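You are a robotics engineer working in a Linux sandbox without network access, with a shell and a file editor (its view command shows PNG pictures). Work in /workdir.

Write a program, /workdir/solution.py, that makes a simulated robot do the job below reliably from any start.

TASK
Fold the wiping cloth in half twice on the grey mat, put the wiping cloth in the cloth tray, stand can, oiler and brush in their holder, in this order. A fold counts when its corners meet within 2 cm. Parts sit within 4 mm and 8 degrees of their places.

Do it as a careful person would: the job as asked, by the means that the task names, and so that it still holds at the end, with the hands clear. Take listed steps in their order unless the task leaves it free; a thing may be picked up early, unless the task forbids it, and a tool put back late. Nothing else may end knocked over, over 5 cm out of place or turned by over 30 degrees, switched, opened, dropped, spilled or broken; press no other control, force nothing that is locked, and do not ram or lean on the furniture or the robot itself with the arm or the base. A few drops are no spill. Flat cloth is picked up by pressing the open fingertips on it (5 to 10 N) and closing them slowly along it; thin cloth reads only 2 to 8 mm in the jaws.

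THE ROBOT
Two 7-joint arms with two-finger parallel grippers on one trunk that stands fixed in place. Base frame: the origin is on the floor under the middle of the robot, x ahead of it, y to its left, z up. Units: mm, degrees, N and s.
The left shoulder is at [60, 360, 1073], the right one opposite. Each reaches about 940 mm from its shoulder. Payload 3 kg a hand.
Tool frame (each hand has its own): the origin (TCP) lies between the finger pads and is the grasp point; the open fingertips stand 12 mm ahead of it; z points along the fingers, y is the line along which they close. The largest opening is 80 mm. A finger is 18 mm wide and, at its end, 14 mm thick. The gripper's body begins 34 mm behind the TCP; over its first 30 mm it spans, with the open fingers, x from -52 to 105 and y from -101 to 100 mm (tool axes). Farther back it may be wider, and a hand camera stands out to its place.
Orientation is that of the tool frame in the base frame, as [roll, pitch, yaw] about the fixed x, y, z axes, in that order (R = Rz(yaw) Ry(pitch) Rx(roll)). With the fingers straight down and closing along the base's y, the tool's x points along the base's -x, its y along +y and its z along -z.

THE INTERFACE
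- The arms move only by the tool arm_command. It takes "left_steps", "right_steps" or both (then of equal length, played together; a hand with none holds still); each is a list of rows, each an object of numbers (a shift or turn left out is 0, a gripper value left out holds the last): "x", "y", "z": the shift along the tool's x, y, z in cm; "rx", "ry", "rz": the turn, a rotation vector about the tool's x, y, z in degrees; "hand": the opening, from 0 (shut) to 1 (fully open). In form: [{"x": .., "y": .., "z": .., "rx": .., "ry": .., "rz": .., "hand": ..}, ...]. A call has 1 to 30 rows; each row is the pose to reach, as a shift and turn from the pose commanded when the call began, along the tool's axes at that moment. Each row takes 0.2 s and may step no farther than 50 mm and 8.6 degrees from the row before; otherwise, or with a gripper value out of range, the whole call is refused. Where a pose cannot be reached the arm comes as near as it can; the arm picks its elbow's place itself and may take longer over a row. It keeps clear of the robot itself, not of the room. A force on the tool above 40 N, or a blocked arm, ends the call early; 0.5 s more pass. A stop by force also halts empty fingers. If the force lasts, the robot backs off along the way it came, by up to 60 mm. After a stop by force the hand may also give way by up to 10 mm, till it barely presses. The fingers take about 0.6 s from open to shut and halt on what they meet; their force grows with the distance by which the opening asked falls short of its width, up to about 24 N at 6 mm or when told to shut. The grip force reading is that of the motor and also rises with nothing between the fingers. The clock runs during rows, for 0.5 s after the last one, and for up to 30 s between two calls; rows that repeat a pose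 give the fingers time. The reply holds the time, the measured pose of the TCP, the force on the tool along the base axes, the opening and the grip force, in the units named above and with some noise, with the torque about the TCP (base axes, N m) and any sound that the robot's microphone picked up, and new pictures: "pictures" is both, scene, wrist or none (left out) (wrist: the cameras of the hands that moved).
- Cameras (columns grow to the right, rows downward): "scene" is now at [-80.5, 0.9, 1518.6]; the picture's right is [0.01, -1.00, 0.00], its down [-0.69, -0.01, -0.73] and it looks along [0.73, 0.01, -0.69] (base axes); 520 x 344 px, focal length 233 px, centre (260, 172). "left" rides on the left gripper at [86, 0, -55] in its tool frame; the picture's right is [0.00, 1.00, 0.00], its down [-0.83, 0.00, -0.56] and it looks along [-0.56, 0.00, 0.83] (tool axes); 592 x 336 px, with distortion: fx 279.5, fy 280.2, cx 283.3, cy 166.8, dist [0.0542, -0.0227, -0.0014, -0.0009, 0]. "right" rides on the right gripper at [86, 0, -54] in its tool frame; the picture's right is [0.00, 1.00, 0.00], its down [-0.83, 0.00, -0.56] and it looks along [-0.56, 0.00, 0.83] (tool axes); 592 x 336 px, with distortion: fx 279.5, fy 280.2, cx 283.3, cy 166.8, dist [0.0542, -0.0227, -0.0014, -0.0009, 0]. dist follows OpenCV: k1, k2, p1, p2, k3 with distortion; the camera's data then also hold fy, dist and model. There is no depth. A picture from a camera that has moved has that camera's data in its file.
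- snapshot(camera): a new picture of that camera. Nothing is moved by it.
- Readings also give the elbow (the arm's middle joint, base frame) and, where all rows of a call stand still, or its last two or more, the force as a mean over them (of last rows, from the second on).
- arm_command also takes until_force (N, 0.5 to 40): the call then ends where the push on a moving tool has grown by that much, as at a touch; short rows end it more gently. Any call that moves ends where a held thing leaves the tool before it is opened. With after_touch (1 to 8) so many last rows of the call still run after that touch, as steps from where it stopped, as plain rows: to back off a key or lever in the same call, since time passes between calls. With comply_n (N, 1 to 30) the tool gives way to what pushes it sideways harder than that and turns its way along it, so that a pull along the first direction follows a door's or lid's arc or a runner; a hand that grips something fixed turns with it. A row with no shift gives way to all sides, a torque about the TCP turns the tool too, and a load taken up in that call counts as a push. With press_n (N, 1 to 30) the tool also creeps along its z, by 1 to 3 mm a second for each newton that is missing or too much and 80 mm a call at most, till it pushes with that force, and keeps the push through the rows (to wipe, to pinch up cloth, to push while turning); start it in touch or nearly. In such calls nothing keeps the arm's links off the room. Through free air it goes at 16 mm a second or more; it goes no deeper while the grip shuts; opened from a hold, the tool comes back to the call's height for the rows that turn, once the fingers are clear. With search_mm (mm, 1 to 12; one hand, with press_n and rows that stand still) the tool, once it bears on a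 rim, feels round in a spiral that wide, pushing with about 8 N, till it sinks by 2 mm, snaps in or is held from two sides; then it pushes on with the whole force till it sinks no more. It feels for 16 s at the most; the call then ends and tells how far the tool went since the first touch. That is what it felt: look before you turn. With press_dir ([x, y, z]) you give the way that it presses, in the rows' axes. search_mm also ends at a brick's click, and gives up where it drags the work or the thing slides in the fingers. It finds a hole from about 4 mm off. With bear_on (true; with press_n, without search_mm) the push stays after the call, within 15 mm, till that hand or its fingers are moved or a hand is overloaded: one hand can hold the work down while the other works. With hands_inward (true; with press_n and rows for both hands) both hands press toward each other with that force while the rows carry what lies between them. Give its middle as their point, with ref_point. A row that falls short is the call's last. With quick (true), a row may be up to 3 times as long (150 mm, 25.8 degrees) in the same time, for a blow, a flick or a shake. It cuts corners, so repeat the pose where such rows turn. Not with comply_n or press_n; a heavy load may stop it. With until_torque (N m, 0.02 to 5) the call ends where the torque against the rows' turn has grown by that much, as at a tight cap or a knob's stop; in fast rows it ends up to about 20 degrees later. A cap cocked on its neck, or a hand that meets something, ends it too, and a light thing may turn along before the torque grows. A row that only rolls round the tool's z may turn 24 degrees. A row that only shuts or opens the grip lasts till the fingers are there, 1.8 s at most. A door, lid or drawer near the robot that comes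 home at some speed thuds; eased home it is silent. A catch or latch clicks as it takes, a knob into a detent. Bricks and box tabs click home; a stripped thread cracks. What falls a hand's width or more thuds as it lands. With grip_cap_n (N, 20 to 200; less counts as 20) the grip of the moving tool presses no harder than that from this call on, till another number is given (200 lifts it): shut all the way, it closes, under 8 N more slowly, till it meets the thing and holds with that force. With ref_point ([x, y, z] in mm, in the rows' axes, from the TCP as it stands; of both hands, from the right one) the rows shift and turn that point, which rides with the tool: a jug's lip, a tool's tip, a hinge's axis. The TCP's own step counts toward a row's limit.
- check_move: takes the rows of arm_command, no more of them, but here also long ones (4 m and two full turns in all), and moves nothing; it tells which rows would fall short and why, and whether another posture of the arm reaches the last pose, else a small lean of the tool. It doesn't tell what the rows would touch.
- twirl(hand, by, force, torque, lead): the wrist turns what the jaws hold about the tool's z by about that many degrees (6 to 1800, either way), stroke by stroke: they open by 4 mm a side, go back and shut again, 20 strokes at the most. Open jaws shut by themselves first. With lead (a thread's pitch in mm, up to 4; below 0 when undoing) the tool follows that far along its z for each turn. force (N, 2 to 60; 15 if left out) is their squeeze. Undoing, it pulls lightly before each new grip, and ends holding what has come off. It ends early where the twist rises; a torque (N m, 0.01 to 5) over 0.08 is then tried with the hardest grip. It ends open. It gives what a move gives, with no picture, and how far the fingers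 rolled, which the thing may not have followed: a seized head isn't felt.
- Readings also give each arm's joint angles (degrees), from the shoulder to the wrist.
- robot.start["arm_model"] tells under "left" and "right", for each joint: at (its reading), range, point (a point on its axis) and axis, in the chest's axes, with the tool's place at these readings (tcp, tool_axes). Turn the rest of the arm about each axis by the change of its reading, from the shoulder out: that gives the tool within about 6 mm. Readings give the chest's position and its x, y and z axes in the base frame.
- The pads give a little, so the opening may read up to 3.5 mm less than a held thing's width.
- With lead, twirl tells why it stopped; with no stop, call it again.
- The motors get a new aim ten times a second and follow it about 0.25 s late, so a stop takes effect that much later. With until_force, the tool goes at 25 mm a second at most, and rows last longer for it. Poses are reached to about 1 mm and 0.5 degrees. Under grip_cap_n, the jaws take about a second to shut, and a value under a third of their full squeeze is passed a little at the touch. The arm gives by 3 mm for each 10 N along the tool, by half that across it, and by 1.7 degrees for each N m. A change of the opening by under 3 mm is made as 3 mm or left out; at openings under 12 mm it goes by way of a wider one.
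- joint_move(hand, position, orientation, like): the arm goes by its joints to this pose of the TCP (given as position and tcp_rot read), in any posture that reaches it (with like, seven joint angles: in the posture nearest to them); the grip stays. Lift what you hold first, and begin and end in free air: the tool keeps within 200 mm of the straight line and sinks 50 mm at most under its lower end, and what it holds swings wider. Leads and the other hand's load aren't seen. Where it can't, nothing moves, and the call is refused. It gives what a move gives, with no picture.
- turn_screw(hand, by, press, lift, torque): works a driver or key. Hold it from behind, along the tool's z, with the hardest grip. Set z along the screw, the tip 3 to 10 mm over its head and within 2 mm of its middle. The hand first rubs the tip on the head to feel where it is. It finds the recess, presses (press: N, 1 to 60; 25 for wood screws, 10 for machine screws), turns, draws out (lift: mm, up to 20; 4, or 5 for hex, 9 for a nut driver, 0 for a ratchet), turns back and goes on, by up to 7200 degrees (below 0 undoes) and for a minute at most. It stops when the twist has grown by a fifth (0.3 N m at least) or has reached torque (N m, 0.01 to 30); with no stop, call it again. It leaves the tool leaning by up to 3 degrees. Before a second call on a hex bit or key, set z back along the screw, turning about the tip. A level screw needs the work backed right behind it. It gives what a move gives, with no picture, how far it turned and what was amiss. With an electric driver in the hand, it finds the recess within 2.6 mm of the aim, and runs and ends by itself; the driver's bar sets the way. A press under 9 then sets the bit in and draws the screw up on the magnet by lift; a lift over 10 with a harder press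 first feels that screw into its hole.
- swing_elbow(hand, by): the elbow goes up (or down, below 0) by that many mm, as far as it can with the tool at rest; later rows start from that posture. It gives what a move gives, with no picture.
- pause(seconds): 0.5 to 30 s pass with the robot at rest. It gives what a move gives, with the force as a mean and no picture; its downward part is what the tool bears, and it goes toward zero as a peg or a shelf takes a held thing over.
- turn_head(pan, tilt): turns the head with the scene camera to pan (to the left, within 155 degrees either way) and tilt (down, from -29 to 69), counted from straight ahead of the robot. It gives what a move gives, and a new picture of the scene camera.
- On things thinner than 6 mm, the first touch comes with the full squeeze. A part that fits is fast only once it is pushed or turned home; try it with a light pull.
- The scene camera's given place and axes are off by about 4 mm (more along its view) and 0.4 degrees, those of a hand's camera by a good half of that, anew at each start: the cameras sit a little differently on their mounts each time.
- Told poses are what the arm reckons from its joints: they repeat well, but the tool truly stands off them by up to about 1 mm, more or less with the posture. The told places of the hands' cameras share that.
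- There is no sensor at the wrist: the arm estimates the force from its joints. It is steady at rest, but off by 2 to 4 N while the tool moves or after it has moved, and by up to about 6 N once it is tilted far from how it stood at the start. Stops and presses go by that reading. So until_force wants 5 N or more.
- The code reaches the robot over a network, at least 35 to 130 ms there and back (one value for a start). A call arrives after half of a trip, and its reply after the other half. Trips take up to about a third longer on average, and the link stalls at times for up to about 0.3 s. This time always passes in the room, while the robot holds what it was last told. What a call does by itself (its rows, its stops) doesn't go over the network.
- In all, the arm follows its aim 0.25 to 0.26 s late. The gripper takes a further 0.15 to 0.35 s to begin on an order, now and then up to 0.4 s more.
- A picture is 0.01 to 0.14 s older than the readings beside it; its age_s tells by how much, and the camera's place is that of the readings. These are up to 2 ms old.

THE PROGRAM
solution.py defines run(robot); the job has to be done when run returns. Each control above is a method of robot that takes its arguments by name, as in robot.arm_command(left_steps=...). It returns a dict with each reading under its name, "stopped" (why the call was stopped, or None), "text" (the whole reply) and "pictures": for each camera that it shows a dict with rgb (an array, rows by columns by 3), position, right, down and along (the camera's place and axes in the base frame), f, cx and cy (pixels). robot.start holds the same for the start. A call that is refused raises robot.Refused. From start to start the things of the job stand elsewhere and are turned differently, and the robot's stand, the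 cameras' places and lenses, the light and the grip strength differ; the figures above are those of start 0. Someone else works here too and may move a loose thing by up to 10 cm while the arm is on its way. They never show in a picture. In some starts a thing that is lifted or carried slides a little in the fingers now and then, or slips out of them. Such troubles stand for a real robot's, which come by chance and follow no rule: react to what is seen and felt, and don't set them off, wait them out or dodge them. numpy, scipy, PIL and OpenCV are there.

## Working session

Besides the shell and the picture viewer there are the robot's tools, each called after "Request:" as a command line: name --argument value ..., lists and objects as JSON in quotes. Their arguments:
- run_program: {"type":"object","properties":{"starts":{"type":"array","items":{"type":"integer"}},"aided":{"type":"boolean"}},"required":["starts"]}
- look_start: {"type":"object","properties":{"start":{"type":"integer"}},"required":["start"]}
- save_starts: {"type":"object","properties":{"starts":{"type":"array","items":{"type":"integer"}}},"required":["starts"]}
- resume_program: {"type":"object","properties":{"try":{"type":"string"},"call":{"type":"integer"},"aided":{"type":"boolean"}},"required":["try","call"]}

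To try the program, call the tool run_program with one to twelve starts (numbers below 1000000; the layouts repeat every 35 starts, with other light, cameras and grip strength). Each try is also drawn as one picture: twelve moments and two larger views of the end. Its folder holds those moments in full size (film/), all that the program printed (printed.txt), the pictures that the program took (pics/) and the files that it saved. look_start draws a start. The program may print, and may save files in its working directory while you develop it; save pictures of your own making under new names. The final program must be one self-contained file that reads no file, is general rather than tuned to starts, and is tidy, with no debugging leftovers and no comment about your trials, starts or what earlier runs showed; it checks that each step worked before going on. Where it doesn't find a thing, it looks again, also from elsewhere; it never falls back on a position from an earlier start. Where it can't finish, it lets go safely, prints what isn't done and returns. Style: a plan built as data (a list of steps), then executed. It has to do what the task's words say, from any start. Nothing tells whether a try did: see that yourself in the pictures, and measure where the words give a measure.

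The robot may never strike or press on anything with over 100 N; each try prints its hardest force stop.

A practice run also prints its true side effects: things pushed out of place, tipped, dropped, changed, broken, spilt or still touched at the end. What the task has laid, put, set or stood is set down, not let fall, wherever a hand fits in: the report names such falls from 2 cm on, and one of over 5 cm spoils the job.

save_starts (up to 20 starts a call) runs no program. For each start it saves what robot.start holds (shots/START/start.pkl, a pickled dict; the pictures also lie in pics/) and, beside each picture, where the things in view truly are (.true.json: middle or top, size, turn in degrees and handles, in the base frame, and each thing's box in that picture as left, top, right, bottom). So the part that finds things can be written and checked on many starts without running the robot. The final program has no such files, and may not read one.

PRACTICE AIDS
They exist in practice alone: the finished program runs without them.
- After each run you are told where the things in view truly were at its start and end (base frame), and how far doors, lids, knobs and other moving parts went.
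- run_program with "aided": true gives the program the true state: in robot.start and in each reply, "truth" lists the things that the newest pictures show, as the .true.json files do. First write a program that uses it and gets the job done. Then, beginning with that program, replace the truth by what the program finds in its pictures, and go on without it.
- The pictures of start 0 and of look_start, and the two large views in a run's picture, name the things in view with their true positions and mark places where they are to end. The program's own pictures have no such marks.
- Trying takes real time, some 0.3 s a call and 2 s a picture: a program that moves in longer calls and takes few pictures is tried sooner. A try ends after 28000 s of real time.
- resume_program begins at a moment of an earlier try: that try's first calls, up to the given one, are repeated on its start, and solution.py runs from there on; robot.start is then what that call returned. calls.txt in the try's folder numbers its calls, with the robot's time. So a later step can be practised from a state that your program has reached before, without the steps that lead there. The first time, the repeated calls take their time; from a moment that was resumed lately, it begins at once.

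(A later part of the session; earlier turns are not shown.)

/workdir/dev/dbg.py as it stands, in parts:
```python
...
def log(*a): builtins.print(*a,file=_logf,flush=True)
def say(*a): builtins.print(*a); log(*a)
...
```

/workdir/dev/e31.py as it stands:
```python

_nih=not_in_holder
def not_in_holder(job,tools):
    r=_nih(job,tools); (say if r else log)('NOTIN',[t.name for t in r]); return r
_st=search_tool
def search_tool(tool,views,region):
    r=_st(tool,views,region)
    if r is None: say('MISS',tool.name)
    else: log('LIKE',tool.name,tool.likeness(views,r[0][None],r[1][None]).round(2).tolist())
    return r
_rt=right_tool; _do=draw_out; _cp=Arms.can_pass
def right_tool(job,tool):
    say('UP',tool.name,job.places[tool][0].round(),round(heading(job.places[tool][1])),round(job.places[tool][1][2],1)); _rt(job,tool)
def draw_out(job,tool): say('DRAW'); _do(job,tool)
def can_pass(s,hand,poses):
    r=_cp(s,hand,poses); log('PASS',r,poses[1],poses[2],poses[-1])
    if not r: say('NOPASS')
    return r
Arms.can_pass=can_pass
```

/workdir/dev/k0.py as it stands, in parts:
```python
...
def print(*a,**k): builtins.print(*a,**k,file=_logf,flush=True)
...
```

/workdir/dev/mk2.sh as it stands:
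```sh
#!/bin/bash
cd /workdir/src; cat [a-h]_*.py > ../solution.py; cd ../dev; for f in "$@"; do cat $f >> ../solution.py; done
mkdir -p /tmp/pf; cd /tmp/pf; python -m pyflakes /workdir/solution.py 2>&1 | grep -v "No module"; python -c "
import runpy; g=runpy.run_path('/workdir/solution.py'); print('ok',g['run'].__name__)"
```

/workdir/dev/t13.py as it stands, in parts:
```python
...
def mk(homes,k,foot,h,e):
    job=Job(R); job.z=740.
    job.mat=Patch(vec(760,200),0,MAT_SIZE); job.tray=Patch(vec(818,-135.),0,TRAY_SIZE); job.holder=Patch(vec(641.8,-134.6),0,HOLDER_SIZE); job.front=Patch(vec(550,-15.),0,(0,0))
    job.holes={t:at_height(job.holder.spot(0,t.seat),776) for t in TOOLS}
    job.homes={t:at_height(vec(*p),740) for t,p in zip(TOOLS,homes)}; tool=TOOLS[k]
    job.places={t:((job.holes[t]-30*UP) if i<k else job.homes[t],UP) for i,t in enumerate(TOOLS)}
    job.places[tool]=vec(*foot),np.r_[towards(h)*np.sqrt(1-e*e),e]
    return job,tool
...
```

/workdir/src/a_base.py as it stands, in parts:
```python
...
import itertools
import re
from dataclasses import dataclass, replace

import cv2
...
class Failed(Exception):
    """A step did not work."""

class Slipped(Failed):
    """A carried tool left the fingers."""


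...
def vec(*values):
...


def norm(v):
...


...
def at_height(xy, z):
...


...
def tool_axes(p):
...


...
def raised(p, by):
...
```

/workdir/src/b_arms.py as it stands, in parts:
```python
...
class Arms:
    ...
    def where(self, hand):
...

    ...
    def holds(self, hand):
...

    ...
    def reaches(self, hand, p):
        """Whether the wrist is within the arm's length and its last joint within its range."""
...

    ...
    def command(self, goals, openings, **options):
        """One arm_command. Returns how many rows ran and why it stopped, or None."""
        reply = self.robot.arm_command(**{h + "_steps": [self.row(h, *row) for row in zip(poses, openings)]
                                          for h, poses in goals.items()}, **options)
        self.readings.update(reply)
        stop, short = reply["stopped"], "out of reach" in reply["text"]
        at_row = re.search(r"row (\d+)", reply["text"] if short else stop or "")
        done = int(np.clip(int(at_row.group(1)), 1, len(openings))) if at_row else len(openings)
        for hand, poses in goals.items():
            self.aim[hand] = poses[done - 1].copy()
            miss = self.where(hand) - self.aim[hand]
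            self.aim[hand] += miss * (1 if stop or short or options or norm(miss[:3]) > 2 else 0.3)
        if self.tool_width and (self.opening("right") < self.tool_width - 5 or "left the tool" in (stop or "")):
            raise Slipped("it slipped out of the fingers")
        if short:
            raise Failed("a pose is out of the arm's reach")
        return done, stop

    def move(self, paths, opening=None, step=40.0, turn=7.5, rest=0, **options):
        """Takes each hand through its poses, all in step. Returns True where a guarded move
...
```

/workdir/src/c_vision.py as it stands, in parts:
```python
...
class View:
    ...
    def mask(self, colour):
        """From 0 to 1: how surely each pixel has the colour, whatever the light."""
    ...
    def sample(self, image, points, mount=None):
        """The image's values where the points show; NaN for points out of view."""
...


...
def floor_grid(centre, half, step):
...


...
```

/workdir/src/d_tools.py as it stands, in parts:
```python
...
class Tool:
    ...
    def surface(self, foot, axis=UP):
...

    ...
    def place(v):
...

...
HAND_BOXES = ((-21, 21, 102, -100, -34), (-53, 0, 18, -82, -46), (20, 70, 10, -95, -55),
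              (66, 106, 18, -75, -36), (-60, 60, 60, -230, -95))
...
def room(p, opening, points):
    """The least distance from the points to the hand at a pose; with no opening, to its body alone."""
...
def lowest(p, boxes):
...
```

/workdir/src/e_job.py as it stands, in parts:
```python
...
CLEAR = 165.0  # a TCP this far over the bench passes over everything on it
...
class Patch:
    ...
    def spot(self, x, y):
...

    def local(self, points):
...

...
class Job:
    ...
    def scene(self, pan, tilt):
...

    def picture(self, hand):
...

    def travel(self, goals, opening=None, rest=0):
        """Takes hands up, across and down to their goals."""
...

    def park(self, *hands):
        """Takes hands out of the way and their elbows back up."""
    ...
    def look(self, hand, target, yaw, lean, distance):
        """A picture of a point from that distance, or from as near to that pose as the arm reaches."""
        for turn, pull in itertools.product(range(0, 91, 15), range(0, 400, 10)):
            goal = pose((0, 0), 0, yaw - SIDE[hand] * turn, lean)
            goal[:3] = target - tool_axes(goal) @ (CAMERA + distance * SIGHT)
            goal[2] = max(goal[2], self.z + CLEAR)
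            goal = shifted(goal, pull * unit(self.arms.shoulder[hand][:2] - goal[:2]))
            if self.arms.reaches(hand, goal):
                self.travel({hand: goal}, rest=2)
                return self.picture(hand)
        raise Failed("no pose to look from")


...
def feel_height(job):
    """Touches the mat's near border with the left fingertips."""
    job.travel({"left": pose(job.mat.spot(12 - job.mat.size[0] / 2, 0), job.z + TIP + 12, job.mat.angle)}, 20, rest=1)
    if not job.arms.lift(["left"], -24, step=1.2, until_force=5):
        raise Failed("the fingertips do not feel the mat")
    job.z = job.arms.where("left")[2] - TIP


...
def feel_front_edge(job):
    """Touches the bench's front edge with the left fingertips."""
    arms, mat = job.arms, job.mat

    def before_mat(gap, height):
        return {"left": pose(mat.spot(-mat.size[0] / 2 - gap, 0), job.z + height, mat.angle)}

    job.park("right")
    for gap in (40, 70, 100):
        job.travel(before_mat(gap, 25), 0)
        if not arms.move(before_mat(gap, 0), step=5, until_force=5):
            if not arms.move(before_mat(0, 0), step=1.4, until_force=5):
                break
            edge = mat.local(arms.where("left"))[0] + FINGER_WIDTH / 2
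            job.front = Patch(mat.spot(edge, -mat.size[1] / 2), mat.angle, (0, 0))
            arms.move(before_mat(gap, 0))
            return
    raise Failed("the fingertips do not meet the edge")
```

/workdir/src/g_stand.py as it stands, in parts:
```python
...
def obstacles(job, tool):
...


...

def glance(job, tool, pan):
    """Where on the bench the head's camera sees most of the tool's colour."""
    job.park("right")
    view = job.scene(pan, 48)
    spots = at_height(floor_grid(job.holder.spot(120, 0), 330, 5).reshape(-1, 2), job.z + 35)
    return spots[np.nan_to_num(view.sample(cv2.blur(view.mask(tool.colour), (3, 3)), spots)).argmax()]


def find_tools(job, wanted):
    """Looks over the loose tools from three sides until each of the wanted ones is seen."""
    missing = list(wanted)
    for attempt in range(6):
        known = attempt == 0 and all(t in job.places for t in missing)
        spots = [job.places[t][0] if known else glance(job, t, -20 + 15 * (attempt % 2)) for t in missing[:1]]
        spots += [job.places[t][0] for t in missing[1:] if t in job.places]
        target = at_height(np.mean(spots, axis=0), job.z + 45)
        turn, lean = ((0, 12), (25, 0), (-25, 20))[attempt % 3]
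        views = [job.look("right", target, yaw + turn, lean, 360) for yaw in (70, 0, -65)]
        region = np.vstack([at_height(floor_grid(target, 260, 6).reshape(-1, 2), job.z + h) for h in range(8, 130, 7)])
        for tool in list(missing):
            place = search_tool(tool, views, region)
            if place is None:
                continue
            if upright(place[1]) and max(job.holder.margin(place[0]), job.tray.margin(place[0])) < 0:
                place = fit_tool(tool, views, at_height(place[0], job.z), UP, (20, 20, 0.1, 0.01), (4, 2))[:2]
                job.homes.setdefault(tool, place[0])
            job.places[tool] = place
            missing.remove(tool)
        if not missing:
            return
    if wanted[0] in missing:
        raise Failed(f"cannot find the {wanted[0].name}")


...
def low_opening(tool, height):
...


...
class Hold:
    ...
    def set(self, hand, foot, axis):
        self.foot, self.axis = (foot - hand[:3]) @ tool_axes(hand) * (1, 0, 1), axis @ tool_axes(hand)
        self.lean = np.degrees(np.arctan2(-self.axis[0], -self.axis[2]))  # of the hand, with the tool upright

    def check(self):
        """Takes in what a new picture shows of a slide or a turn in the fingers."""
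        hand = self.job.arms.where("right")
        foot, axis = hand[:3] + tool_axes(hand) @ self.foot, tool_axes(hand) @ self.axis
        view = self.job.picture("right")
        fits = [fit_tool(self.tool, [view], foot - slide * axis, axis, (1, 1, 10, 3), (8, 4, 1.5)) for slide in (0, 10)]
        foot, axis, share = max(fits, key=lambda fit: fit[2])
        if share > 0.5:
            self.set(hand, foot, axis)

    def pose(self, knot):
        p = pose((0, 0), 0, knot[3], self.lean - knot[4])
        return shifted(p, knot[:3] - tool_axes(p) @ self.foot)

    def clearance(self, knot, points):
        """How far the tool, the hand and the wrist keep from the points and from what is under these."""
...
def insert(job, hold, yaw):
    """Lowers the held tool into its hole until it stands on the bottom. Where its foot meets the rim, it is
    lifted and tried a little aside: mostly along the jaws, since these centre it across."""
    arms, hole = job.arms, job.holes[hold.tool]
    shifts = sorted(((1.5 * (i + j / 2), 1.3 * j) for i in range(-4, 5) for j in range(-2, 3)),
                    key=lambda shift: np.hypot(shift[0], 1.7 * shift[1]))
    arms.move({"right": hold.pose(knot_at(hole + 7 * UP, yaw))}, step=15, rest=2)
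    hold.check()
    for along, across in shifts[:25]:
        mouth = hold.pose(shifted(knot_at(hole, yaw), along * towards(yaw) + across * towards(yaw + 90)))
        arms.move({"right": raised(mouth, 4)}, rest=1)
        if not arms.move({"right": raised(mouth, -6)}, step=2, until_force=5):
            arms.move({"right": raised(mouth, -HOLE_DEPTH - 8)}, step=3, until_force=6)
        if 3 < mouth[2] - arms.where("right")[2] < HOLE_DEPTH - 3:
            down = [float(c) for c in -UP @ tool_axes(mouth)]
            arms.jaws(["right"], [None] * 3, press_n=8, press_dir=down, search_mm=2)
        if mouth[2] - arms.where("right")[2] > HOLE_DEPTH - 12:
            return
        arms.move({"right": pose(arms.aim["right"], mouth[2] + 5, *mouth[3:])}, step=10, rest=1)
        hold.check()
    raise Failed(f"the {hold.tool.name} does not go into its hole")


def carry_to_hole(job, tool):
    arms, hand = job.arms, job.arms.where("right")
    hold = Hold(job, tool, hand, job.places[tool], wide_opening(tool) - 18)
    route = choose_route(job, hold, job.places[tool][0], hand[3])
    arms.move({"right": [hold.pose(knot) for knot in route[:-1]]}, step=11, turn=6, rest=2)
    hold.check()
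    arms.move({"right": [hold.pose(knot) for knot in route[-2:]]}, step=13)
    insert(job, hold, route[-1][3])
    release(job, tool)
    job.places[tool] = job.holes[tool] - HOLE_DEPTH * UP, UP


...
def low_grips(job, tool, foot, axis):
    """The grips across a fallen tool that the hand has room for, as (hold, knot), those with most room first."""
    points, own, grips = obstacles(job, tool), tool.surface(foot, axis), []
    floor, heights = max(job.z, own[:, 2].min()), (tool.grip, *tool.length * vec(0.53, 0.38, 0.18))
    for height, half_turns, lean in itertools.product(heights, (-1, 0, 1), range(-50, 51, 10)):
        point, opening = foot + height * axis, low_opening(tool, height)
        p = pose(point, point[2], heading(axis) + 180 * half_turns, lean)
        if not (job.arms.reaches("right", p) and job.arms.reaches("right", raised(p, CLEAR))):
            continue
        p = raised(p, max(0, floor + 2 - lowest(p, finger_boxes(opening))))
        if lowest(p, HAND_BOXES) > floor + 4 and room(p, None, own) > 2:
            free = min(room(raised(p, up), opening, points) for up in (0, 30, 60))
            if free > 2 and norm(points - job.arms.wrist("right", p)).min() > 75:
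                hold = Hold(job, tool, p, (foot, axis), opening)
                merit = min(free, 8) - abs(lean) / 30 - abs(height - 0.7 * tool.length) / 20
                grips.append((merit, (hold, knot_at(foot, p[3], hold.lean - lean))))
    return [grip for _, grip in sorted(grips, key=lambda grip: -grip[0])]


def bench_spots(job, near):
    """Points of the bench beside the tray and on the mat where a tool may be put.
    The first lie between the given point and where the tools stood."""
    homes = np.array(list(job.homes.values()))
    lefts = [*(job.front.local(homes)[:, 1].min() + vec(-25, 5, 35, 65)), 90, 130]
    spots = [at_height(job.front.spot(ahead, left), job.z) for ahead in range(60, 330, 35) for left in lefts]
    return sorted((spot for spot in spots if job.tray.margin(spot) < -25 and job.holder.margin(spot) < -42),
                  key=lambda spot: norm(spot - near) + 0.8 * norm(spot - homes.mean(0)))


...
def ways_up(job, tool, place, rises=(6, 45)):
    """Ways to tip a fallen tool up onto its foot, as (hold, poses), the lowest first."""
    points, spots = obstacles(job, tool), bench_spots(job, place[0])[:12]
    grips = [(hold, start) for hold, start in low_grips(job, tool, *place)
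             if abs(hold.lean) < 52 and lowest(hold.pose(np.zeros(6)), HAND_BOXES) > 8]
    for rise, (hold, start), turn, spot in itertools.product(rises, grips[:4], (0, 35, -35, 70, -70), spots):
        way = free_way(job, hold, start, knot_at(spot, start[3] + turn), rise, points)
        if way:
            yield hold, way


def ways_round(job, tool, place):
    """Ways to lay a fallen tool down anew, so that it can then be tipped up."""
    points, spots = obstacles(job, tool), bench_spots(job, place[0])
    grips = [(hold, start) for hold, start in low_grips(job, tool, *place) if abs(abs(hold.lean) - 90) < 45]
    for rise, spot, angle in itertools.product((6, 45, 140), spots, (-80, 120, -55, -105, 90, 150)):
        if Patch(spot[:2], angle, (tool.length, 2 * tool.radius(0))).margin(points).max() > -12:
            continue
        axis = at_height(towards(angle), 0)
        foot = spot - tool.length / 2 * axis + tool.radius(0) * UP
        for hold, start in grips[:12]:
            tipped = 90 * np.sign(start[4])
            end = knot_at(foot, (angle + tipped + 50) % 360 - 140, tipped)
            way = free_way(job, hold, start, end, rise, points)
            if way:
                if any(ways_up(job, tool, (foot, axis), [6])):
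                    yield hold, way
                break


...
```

```bash
cd /workdir; python - <<'EOF'
import glob,re,numpy as np
rows=[];bad=0;n=0
for f in sorted(glob.glob('runs/0[345]*/log.txt')):
    L=open(f).read().split('\n')
    for i,l in enumerate(L):
        if l.startswith('HOLD'):
            m=re.match(r'HOLD (\w+) change \[([^\]]*)\] err \[([^\]]*)\] true tilt (\S+) est (\S+)',l)
            if not m: continue
            c=np.array(m.group(2).split(),float); sh=[float(x.split()[-1]) for x in L[i-2:i] if x.startswith('   share')]
            n+=1
            if '053_start17' in f: continue
            if abs(c[2])>3 or float(m.group(4))>1.5 or float(m.group(5))>2 or (sh and max(sh)<0.6): print(f[5:-8],m.group(1),c,m.group(3),m.group(4),m.group(5),sh)
print(n)
EOF
grep -c "left the tool" runs/05[023]*/log.txt | tr '\n' ' '
```

```text
040_start37 can [-1.2  0.  -3.2] -0.9 -0.2  1.2 0 0.3 [0.99, 0.98]
040_start37 brush [ 1.4  0.  -4.7] -1.8 -1.5  1.7 1 2.1 [0.86, 0.86]
040_start37 brush [0.6 0.  0. ]  0.2 -0.1  0.6 2 0.4 [0.98, 0.96]
040_start42 brush [ 1.8  0.  -4.4] -1.1 -1.1  1.4 0 2.2 [0.97, 0.88]
040_start42 brush [-0.1  0.   1.9]  0.3  0.3 -0.2 2 0.5 [0.96, 0.96]
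041_start43 brush [-5.2  0.   3. ] -0.3  1.3  3.5 4 3.8 [0.99, 0.62]
041_start44 can [ 3.5  0.  13.9] 0.2 0.1 1.  0 1.1 [0.86, 0.86]
041_start44 oiler [ 7.6 -0.   5.9] -2.2 -3.1  0.4 4 3.4 [0.87, 0.89]
041_start44 brush [ 1.3  0.  -3.3] -2.2 -2.   1.9 0 1.4 [1.0, 1.0]
042_start44 can [7.8 0.  5.5] -4.1 -0.3  0.2 4 3.7 [0.93, 0.93]
042_start44 can [0. 0. 0.] -1.2  2.   0.4 3 2.6 [0.38, 0.45]
042_start44 brush [ 1.5  0.  -3.5] -2.6 -2.5  2.2 0 1.6 [0.95, 0.89]
042_start56 brush [-1.   0.   2.6] 1.9 1.5 0.4 2 1.6 [1.0, 1.0]
042_start58 oiler [0. 0. 0.] 1.6 0.1 2.5 1 1.3 [0.43, 0.16]
042_start60 brush [ 1.   0.  -3.5] -1.3 -1.9  1.7 0 1.5 [0.89, 0.83]
044_start68 can [1.  0.  3.7]  2.9  1.5 -3.7 0 0.2 [0.93, 0.94]
044_start68 oiler [-2.3  0.   3.5]  1.8  1.  -2.5 1 1.9 [0.93, 0.93]
044_start68 oiler [-0.3  0.  -0. ]  0.5 -0.4 -2.4 2 0.1 [0.78, 0.26]
401
runs/050_start12/log.txt:0 runs/050_start17/log.txt:0 runs/050_start21/log.txt:4 runs/050_start26/log.txt:0 runs/050_start3/log.txt:0 runs/050_start30/log.txt:0 runs/050_start33/log.txt:0 runs/050_start8/log.txt:0 runs/052_start12/log.txt:0 runs/052_start17/log.txt:0 runs/052_start21/log.txt:0 runs/052_start26/log.txt:0 runs/052_start30/log.txt:0 runs/052_start33/log.txt:0 runs/052_start5/log.txt:0 runs/052_start8/log.txt:0 runs/053_start12/log.txt:0 runs/053_start17/log.txt:0 runs/053_start21/log.txt:0 runs/053_start26/log.txt:1 runs/053_start30/log.txt:0 runs/053_start33/log.txt:0 runs/053_start5/log.txt:0 runs/053_start8/log.txt:1 
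```

```bash
cd /workdir; python - <<'EOF'
p='src/g_stand.py'; s=open(p).read()
s=s.replace('''        self.foot, self.axis = (foot - hand[:3]) @ tool_axes(hand) * (1, 0, 1), axis @ tool_axes(hand)
''','''        self.foot, self.axis = np.array([foot - hand[:3], axis]) @ tool_axes(hand) * (1, 0, 1)  # the jaws centre it
''')
s=s.replace('''        """Takes in what a new picture shows of a slide or a turn in the fingers."""''','''        """Takes in what a new picture shows of the tool in the fingers. It must not have slid far or sit askew."""''')
s=s.replace('''        if share > 0.5:
            self.set(hand, foot, axis)
''','''        if share > 0.5:
            self.set(hand, foot, axis)
            if -self.foot @ self.axis > self.tool.grip + 8 or abs(axis @ tool_axes(hand)[:, 1]) > 0.04:
                raise Slipped("it has slid in the fingers")
''')
s=s.replace("for along, across in shifts[:25]:","for along, across in shifts[:19]:")
s=s.replace('''    raise Failed(f"the {hold.tool.name} does not go into its hole")''','''    raise Slipped("it does not go in as it is held")''')
s=s.replace('''    arms.move({"right": [hold.pose(knot) for knot in route[-2:]]}, step=13)
    insert(job, hold, route[-1][3])
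''','''    gate = hold.pose(route[-2])
    try:
        arms.move({"right": [gate, hold.pose(route[-1])]}, step=13)
        insert(job, hold, route[-1][3])
    except Slipped:
        arms.tool_width = None
        if arms.holds("right"):
            arms.move({"right": [pose(p, gate[2] + 14, *p[3:]) for p in (arms.aim["right"], gate)]}, step=13)
        raise
''')
open(p,'w').write(s)
p='src/a_base.py'; s=open(p).read()
s=s.replace('"""A carried tool left the fingers."""','"""A carried tool has left the fingers, or no longer sits well in them."""')
open(p,'w').write(s)
EOF
cd dev; ./mk2.sh dbg.py; cat > t14.py <<'EOF'
import sys; sys.path.insert(0,'/workdir/dev')
from t13 import *
job,tool=mk([(630,-337),(710,-331),(793,-309)],0,(713,-233,790),24,-0.24)
for h,k in low_grips(job,tool,*job.places[tool]): print(h.pose(k),round(h.lean),[round(h.clearance(raised(k,r),obstacles(job,tool))) for r in (6,45,140)])
foot,axis=job.places[tool]; pts=obstacles(job,tool); own=tool.surface(foot,axis)
for height in (110,66,47,22):
  for ht in (0,1):
    for lean in (-40,-20,0,20,40):
        pt=foot+height*axis; p=pose(pt,pt[2],24+180*ht,lean)
        print(height,ht,lean,job.arms.reaches('right',p),job.arms.reaches('right',raised(p,CLEAR)),round(lowest(p,HAND_BOXES)-740),round(room(p,None,own)),[round(room(raised(p,u),low_opening(tool,height),pts)) for u in (0,30,60)])
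EOF
cd /tmp/pf; python /workdir/dev/t14.py
```

```text
ok run
110 0 -40 False False 25 12 [4, 22, 42]
110 0 -20 False False 48 15 [8, 21, 44]
110 0 0 True True 58 0 [6, 20, 34]
110 0 20 True True 21 0 [0, 8, 19]
110 0 40 True True -17 0 [0, 0, 0]
110 1 -40 False False 25 0 [0, 0, 0]
110 1 -20 False False 48 0 [0, 8, 19]
110 1 0 False False 58 9 [6, 20, 34]
110 1 20 False False 21 15 [4, 21, 44]
110 1 40 False False -17 12 [4, 1, 19]
66 0 -40 False False 35 5 [0, 17, 24]
66 0 -20 False False 59 12 [0, 5, 16]
66 0 0 True True 68 7 [0, 0, 10]
66 0 20 True True 32 0 [0, 0, 1]
66 0 40 True True -6 0 [0, 0, 0]
66 1 -40 False False 35 0 [0, 0, 0]
66 1 -20 False False 59 0 [0, 0, 1]
66 1 0 False False 68 8 [0, 0, 10]
66 1 20 False False 32 12 [0, 5, 16]
66 1 40 False False -6 5 [0, 17, 24]
47 0 -40 False False 40 1 [0, 0, 15]
47 0 -20 True False 63 12 [0, 0, 14]
47 0 0 True True 73 8 [0, 0, 15]
47 0 20 True True 36 0 [0, 0, 11]
47 0 40 True True -2 0 [0, 0, 11]
47 1 -40 False False 40 0 [0, 0, 11]
47 1 -20 False False 63 0 [0, 0, 11]
47 1 0 False False 73 8 [0, 0, 15]
47 1 20 False False 36 11 [0, 0, 14]
47 1 40 False False -2 0 [0, 0, 15]
22 0 -40 False False 46 0 [0, 0, 4]
22 0 -20 True True 69 12 [0, 0, 12]
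22 0 0 True True 79 9 [0, 0, 21]
22 0 20 True True 42 5 [0, 4, 25]
22 0 40 True True 4 5 [0, 8, 28]
22 1 -40 False False 46 5 [0, 8, 28]
22 1 -20 False False 69 5 [0, 4, 25]
22 1 0 False False 79 9 [0, 0, 21]
22 1 20 False False 42 8 [0, 0, 12]
22 1 40 False False 4 0 [0, 0, 4]
```

```bash
cd /workdir; python - <<'EOF'
p='src/g_stand.py'; s=open(p).read()
s=s.replace("(-1, 0, 1), range(-50, 51, 10))","(-1, 0, 1), range(-50, 51, 5))")
s=s.replace("grips[:4]","grips[:6]").replace("grips[:12]","grips[:16]")
s=s.replace("vec(-25, 5, 35, 65)","vec(-12, 12, 40, 70)").replace("norm(spot - near) + 0.8 * norm(spot - homes.mean(0))","norm(spot - near) + norm(spot - homes.mean(0))")
s=s.replace("bench_spots(job, place[0])[:12]","bench_spots(job, place[0])[:16]")
a=s.index('def glance('); b=s.index('def find_tools(')
s=s[:a]+'''def glance(job, tool, pan):
    """Where on the bench the head's camera sees most of the tool's colour; failing that, by the tray."""
    job.park("right")
    view, middle = job.scene(pan, 48), job.tray.spot(-80, -100)
    spots = floor_grid(middle, 400, 5).reshape(-1, 2)
    spots = at_height(spots[job.front.local(spots)[:, 0] > 0], job.z + 35)
    seen = np.nan_to_num(view.sample(cv2.blur(view.mask(tool.colour), (3, 3)), spots))
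    return spots[(seen - norm(spots[:, :2] - middle) / 4000).argmax()]


'''+s[b:]
open(p,'w').write(s)
p='src/a_base.py'; s=open(p).read()
s=s.replace('''class Slipped(Failed):''','''class OutOfReach(Failed):
    """An arm fell short of a pose."""


class Slipped(Failed):''')
s=s.replace("import re\n","import re\nfrom contextlib import suppress\n")
open(p,'w').write(s)
p='src/b_arms.py'; s=open(p).read()
s=s.replace('''raise Failed("a pose is out of the arm's reach")''','''raise OutOfReach("a pose is out of the arm's reach")''')
open(p,'w').write(s)
p='src/e_job.py'; s=open(p).read()
s=s.replace('''                self.travel({hand: goal}, rest=2)
                return self.picture(hand)''','''                with suppress(OutOfReach):
                    self.travel({hand: goal}, rest=2)
                return self.picture(hand)''')
open(p,'w').write(s)
EOF
cd dev; ./mk2.sh dbg.py; cd /tmp/pf; cat >> /workdir/dev/t14.py <<'EOF'
print(next(ways_round(job,tool,job.places[tool]),None))
EOF
python /workdir/dev/t14.py | grep "^\[\|^(\|None" | cut -c1-200;  OMP_NUM_THREADS=1 timeout 570 python /workdir/dev/t12.py 200
```

```text
ok run
None
[(('brush', 'DR6U6'), 2), (('brush', 'R6U6'), 44), (('brush', 'U6'), 28), (('can', 'DR45U6'), 2), (('can', 'DR6U6'), 2), (('can', 'R45U6'), 2), (('can', 'R6U6'), 31), (('can', 'U45'), 1), (('can', 'U6'), 17), (('oiler', 'DR6U6'), 1), (('oiler', 'R140U6'), 2), (('oiler', 'R6U6'), 29), (('oiler', 'U45'), 5), (('oiler', 'U6'), 34)] 16.75029969215393 1.2634869158267974
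oiler R140U6 [ 752.1 -320.6  754. ] 323 [ 626. -275.] [ 839. -296.] [ 744. -302.]
oiler R140U6 [ 786.1 -326.1  754. ] 24 [ 618. -330.] [ 836. -343.] [ 713. -321.]
```

```bash
cd /workdir/dev; cat > e30.py <<'EOF'

PLAN=PLAN[:4]+[("park",lambda job:job.park('left')),("tray",measure_tray)]+PLAN[-4:]
def check_tray(job): pass
EOF
cat >> e31.py <<'EOF'
_as=after_slip
def after_slip(job,tool):
    say('SLIP',tool.name,'held' if job.arms.holds('right') else 'out',job.arms.where('right')[:3].round()); _as(job,tool)
EOF
./mk2.sh dbg.py e31.py e30.py
```

```text
ok run
```

Request:
run_program --starts '[17,21,35,43,44,74,26,8]' --aided true

```text
start 17: the program ran to its end; ended at 319 s after 146 calls; force stops 0; side effects: none; picture: runs/054_start17/film.png
truly, at the start (base frame, mm): wiping cloth middle [765.0, 195.0, 742.0], its own corners [[604.0, 327.0, 741.0], [633.0, 33.0, 741.0], [926.0, 79.0, 741.0], [899.0, 343.0, 741.0]], 95% lying open; grey mat top [760.0, 200.0, 740.0], turned -90.0 degrees; cloth tray top [818.0, -135.0, 744.0], turned -90.0 degrees; cleaner can middle [631.0, -284.0, 802.0], turned -88.0 degrees; oiler middle [721.0, -332.0, 792.0], turned -67.0 degrees; dusting brush middle [805.0, -322.0, 799.0], turned -83.0 degrees; cloth tray middle [818.0, -135.0, 755.0], turned -90.0 degrees
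truly, at the end (base frame, mm): wiping cloth middle [765.0, 195.0, 742.0], its own corners [[604.0, 327.0, 741.0], [633.0, 33.0, 741.0], [926.0, 79.0, 741.0], [899.0, 343.0, 741.0]], 95% lying open; grey mat top [760.0, 200.0, 740.0], turned -90.0 degrees; cloth tray top [818.0, -135.0, 744.0], turned -90.0 degrees; cleaner can middle [641.0, -84.0, 808.0], turned -85.0 degrees; oiler middle [642.0, -143.0, 798.0], turned -40.0 degrees; dusting brush middle [643.0, -193.0, 805.0], turned -70.0 degrees
SLIP can out [ 642. -258.  896.]
[551.1 -15.1]

start 21: the program ran to its end; ended at 322 s after 149 calls; force stops 0; side effects: none; picture: runs/054_start21/film.png
truly, at the start (base frame, mm): wiping cloth middle [765.0, 195.0, 742.0], its own corners [[604.0, 327.0, 741.0], [633.0, 33.0, 741.0], [926.0, 79.0, 741.0], [899.0, 343.0, 741.0]], 95% lying open; grey mat top [760.0, 200.0, 740.0], turned -90.0 degrees; cloth tray top [818.0, -135.0, 744.0], turned -90.0 degrees; cleaner can middle [630.0, -337.0, 802.0], turned -79.0 degrees; oiler middle [710.0, -331.0, 792.0], turned -75.0 degrees; dusting brush middle [793.0, -309.0, 799.0], turned -72.0 degrees
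truly, at the end (base frame, mm): wiping cloth middle [765.0, 195.0, 742.0], its own corners [[604.0, 327.0, 741.0], [633.0, 33.0, 741.0], [926.0, 79.0, 741.0], [899.0, 343.0, 741.0]], 95% lying open; grey mat top [760.0, 200.0, 740.0], turned -90.0 degrees; cloth tray top [818.0, -135.0, 744.0], turned -90.0 degrees; cleaner can middle [641.0, -84.0, 808.0], turned -80.0 degrees; oiler middle [641.0, -142.0, 798.0], turned -44.0 degrees; dusting brush middle [642.0, -193.0, 805.0], turned -57.0 degrees
SLIP can held [ 642. -257.  896.]
[549.6 -14.3]

start 35: the program ran to its end; ended at 273 s after 129 calls; force stops 0; side effects: none; picture: runs/054_start35/film.png
truly, at the start (base frame, mm): wiping cloth middle [765.0, 195.0, 742.0], its own corners [[604.0, 327.0, 741.0], [633.0, 33.0, 741.0], [926.0, 79.0, 741.0], [899.0, 343.0, 741.0]], 95% lying open; grey mat top [760.0, 200.0, 740.0], turned -90.0 degrees; cloth tray top [818.0, -135.0, 744.0], turned -90.0 degrees; cleaner can middle [654.0, -308.0, 802.0], turned -65.0 degrees; oiler middle [858.0, -324.0, 792.0], turned -79.0 degrees; dusting brush middle [785.0, -331.0, 799.0], turned -78.0 degrees
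truly, at the end (base frame, mm): wiping cloth middle [765.0, 195.0, 742.0], its own corners [[604.0, 327.0, 741.0], [633.0, 33.0, 741.0], [926.0, 79.0, 741.0], [899.0, 343.0, 741.0]], 95% lying open; grey mat top [760.0, 200.0, 740.0], turned -90.0 degrees; cloth tray top [818.0, -135.0, 744.0], turned -90.0 degrees; cleaner can middle [641.0, -82.0, 808.0], turned -65.0 degrees; oiler middle [641.0, -142.0, 798.0], turned -77.0 degrees; dusting brush middle [643.0, -192.0, 805.0], turned -61.0 degrees
SLIP brush out [ 645. -190.  855.]
[551.9 -14.1]

start 43: the program ran to its end; ended at 284 s after 128 calls; force stops 1, the hardest at 40 N; side effects: none; picture: runs/054_start43/film.png
truly, at the start (base frame, mm): wiping cloth middle [765.0, 195.0, 742.0], its own corners [[604.0, 327.0, 741.0], [633.0, 33.0, 741.0], [926.0, 79.0, 741.0], [899.0, 343.0, 741.0]], 95% lying open; grey mat top [760.0, 200.0, 740.0], turned -90.0 degrees; cloth tray top [818.0, -135.0, 744.0], turned -90.0 degrees; cleaner can middle [646.0, -303.0, 802.0], turned -76.0 degrees; oiler middle [798.0, -352.0, 792.0], turned -103.0 degrees; dusting brush middle [818.0, -302.0, 799.0], turned -71.0 degrees
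truly, at the end (base frame, mm): wiping cloth middle [765.0, 195.0, 742.0], its own corners [[604.0, 327.0, 741.0], [633.0, 33.0, 741.0], [926.0, 79.0, 741.0], [899.0, 343.0, 741.0]], 95% lying open; grey mat top [760.0, 200.0, 740.0], turned -90.0 degrees; cloth tray top [818.0, -135.0, 744.0], turned -90.0 degrees; cleaner can middle [642.0, -82.0, 808.0], turned -76.0 degrees; oiler middle [642.0, -143.0, 798.0], turned -74.0 degrees; dusting brush middle [643.0, -192.0, 805.0], turned -56.0 degrees
[548.8 -14.9]

start 44: the program ran to its end; ended at 273 s after 128 calls; force stops 0; side effects: none; picture: runs/054_start44/film.png
truly, at the start (base frame, mm): wiping cloth middle [765.0, 195.0, 742.0], its own corners [[604.0, 327.0, 741.0], [633.0, 33.0, 741.0], [926.0, 79.0, 741.0], [899.0, 343.0, 741.0]], 95% lying open; grey mat top [760.0, 200.0, 740.0], turned -90.0 degrees; cloth tray top [818.0, -135.0, 744.0], turned -90.0 degrees; cleaner can middle [641.0, -308.0, 802.0], turned -69.0 degrees; oiler middle [719.0, -327.0, 792.0], turned -75.0 degrees; dusting brush middle [799.0, -278.0, 799.0], turned -113.0 degrees
truly, at the end (base frame, mm): wiping cloth middle [765.0, 195.0, 742.0], its own corners [[604.0, 327.0, 741.0], [633.0, 33.0, 741.0], [926.0, 79.0, 741.0], [899.0, 343.0, 741.0]], 95% lying open; grey mat top [760.0, 200.0, 740.0], turned -90.0 degrees; cloth tray top [818.0, -135.0, 744.0], turned -90.0 degrees; cleaner can middle [643.0, -83.0, 808.0], turned -69.0 degrees; oiler middle [641.0, -143.0, 798.0], turned -45.0 degrees; dusting brush middle [641.0, -193.0, 805.0], turned -98.0 degrees
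[548.4 -13.1]

start 74: the program ran to its end; ended at 272 s after 129 calls; force stops 0; side effects: none; picture: runs/054_start74/film.png
truly, at the start (base frame, mm): wiping cloth middle [765.0, 195.0, 742.0], its own corners [[604.0, 327.0, 741.0], [633.0, 33.0, 741.0], [926.0, 79.0, 741.0], [899.0, 343.0, 741.0]], 95% lying open; grey mat top [760.0, 200.0, 740.0], turned -90.0 degrees; cloth tray top [818.0, -135.0, 744.0], turned -90.0 degrees; cleaner can middle [586.0, -308.0, 802.0], turned -89.0 degrees; oiler middle [734.0, -287.0, 792.0], turned -116.0 degrees; dusting brush middle [706.0, -337.0, 799.0], turned -56.0 degrees
truly, at the end (base frame, mm): wiping cloth middle [765.0, 195.0, 742.0], its own corners [[604.0, 327.0, 741.0], [633.0, 33.0, 741.0], [926.0, 79.0, 741.0], [899.0, 343.0, 741.0]], 95% lying open; grey mat top [760.0, 200.0, 740.0], turned -90.0 degrees; cloth tray top [818.0, -135.0, 744.0], turned -90.0 degrees; cleaner can middle [642.0, -84.0, 808.0], turned -89.0 degrees; oiler middle [642.0, -144.0, 798.0], turned 19.0 degrees; dusting brush middle [642.0, -192.0, 805.0], turned -41.0 degrees
[551.5 -14.8]

start 26: the program ran to its end; ended at 272 s after 128 calls; force stops 0; side effects: none; picture: runs/054_start26/film.png
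truly, at the start (base frame, mm): wiping cloth middle [765.0, 195.0, 742.0], its own corners [[604.0, 327.0, 741.0], [633.0, 33.0, 741.0], [926.0, 79.0, 741.0], [899.0, 343.0, 741.0]], 95% lying open; grey mat top [760.0, 200.0, 740.0], turned -90.0 degrees; cloth tray top [818.0, -135.0, 744.0], turned -90.0 degrees; cleaner can middle [658.0, -334.0, 802.0], turned -63.0 degrees; oiler middle [721.0, -289.0, 792.0], turned -100.0 degrees; dusting brush middle [821.0, -274.0, 799.0], turned -78.0 degrees; cloth tray middle [818.0, -135.0, 755.0], turned -90.0 degrees
truly, at the end (base frame, mm): wiping cloth middle [765.0, 195.0, 742.0], its own corners [[604.0, 327.0, 741.0], [633.0, 33.0, 741.0], [926.0, 79.0, 741.0], [899.0, 343.0, 741.0]], 95% lying open; grey mat top [760.0, 200.0, 740.0], turned -90.0 degrees; cloth tray top [818.0, -135.0, 744.0], turned -90.0 degrees; cleaner can middle [641.0, -82.0, 808.0], turned -63.0 degrees; oiler middle [642.0, -144.0, 798.0], turned -70.0 degrees; dusting brush middle [643.0, -193.0, 805.0], turned -63.0 degrees
[551.3 -15.5]

start 8: the program ran to its end; ended at 268 s after 128 calls; force stops 0; side effects: none; picture: runs/054_start8/film.png
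truly, at the start (base frame, mm): wiping cloth middle [765.0, 195.0, 742.0], its own corners [[604.0, 327.0, 741.0], [633.0, 33.0, 741.0], [926.0, 79.0, 741.0], [899.0, 343.0, 741.0]], 95% lying open; grey mat top [760.0, 200.0, 740.0], turned -90.0 degrees; cloth tray top [818.0, -135.0, 744.0], turned -90.0 degrees; cleaner can middle [646.0, -303.0, 802.0], turned -76.0 degrees; oiler middle [798.0, -352.0, 792.0], turned -103.0 degrees; dusting brush middle [818.0, -302.0, 799.0], turned -71.0 degrees; cloth tray middle [818.0, -135.0, 755.0], turned -90.0 degrees
truly, at the end (base frame, mm): wiping cloth middle [765.0, 195.0, 742.0], its own corners [[604.0, 327.0, 741.0], [633.0, 33.0, 741.0], [926.0, 79.0, 741.0], [899.0, 343.0, 741.0]], 95% lying open; grey mat top [760.0, 200.0, 740.0], turned -90.0 degrees; cloth tray top [818.0, -135.0, 744.0], turned -90.0 degrees; cleaner can middle [641.0, -84.0, 808.0], turned -76.0 degrees; oiler middle [641.0, -143.0, 798.0], turned -72.0 degrees; dusting brush middle [641.0, -192.0, 805.0], turned -56.0 degrees
[549.4 -12.9]
```

```bash
cd /workdir; grep -n "stopped" runs/054_start43/log.txt | grep -v "as much as was asked" | cut -c1-400; n=$(grep -n "stopped" runs/054_start43/log.txt | grep -v "as much as was asked" | head -1 | cut -d: -f1); sed -n "$((n-8)),$((n+8))p" runs/054_start43/log.txt | cut -c1-230; echo; grep -B8 -A8 "^SLIP" runs/054_start35/log.txt | cut -c1-250
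```

```text
24:[16] feel_height>lift t=38.9  | l [569.9 200.9 752.1  -0.4  -0.   -0. ] F[0.9, 1.5, 0.9] e=221 o=20.4 g=0.1 stopped in row 14 (left hand): the force on the tool passed its limit at 40 N (the readings are from after the stop); the commanded pose is now the measured one
[11] look>travel t=25.6  | l [ 584.6  107.1 1008.  -165.   -20.    -0.1] F[0.9, -0.3, -0.6] e=309 o=80.0 g=0.1 
[12] measure_mat>look>picture t=None left 
      ['taken']
[13] look>travel t=29.7  | l [ 708.1  207.7 1031.1  -90.1   -0.1   -0.1] F[-2.1, 1.3, -1.1] e=260 o=80.0 g=0.0 
[14] measure_mat>look>picture t=None left 
      ['taken']
   fit [760.33, 199.63, 742.57, -0.35, 405.07, 431.33, 2.01, -0.85, -0.72, 0.13, 0.12, 0.01] 1.0
[15] feel_height>travel t=35.5  | l [569.4 200.9 766.4  -0.4  -0.   -0. ] F[-0.1, 0.7, -0.9] e=230 o=20.4 g=0.0 
[16] feel_height>lift t=38.9  | l [569.9 200.9 752.1  -0.4  -0.   -0. ] F[0.9, 1.5, 0.9] e=221 o=20.4 g=0.1 stopped in row 14 (left hand): the force on the tool passed its limit at 40 N (the readings are from after the stop); the 
      ['stops so far: 1, the hardest at 40 N']
   fit [761.02, 199.97, 740.11, -0.36, 405.62, 432.41, 2.06, -1.79, 0.16, 0.18, 0.13, 0.0] 1.0
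STEP measure the holder
[17] park>travel t=43.1  | l [ 449.7  430.  1050.5   -0.    -0.2   -0.1] F[-0.2, 1.2, -0.5] e=319 o=20.4 g=0.0 
      ['stops so far: 1, the hardest at 40 N']
[18] measure_holder>park>swing t=44.4  
      ['stops so far: 1, the hardest at 40 N']
[19] look>travel t=47.6  | r [ 600.3 -124.6  996.6    0.1   -5.     0.1] F[-0.5, 0.9, 0.5] e=286 o=80.0 g=0.1 

[115] insert>check>check>picture t=None right 
      ['taken']
   share 1.0
   share 1.0
HOLD brush change [0.3 0.  0.3] err [-0.4 -0.7  0.2] true tilt 0 est 0.4
[116] carry_to_hole>insert t=252.2  | r [ 641.8 -192.1  871.6   44.9   19.8   -0.2] F[0.4, -0.7, -2.2] e=255 o=17.9 g=40.7 
[117] carry_to_hole>insert t=253.9  | r [ 641.1 -192.1  861.5   44.9   19.8   -0.2] F[0.1, -2.9, -1.4] e=250 o=17.9 g=40.9 
[118] carry_to_hole>insert t=255.3  | r [ 645.  -189.6  855.2   45.1   20.5   -0.3] F[4.8, -0.8, -0.5] e=245 o=0.0 g=32.2 stopped in row 4 (right hand): the held thing left the tool; the commanded pose is now the measured one
SLIP brush out [ 645. -190.  855.]
[119] after_slip>after_slip>jaws t=257.5  | r [ 646.  -188.7  855.5   45.    20.3   -0.2] F[1.1, -2.3, -0.6] e=245 o=37.0 g=0.0 
[120] after_slip>lift t=259.1  | r [ 642.8 -190.8  914.6   45.    20.3   -0.2] F[0.0, -3.1, -1.7] e=273 o=37.0 g=0.1 
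[121] look>travel t=261.0  | r [ 554.3 -176.1  988.7   25.4   20.1   -0.2] F[-0.3, -4.1, -1.5] e=320 o=37.0 g=0.1 
[122] not_in_holder>not_in_holder>look>picture t=None right 
      ['taken']
[123] look>travel t=263.8  | r [552.9 -94.1 988.2 -24.4  20.   -0.2] F[0.6, -2.2, -0.7] e=309 o=37.0 g=0.0 
[124] not_in_holder>not_in_holder>look>picture t=None right 
      ['taken']
```

```bash
cd /workdir; sed -i 's/-24, step=1.2, until_force=5/-24, step=0.8, until_force=5/; s/before_mat(0, 0), step=1.4, until_force=5/before_mat(0, 0), step=1, until_force=5/' src/e_job.py; cd dev; ./mk2.sh dbg.py e31.py
```

```text
ok run
```

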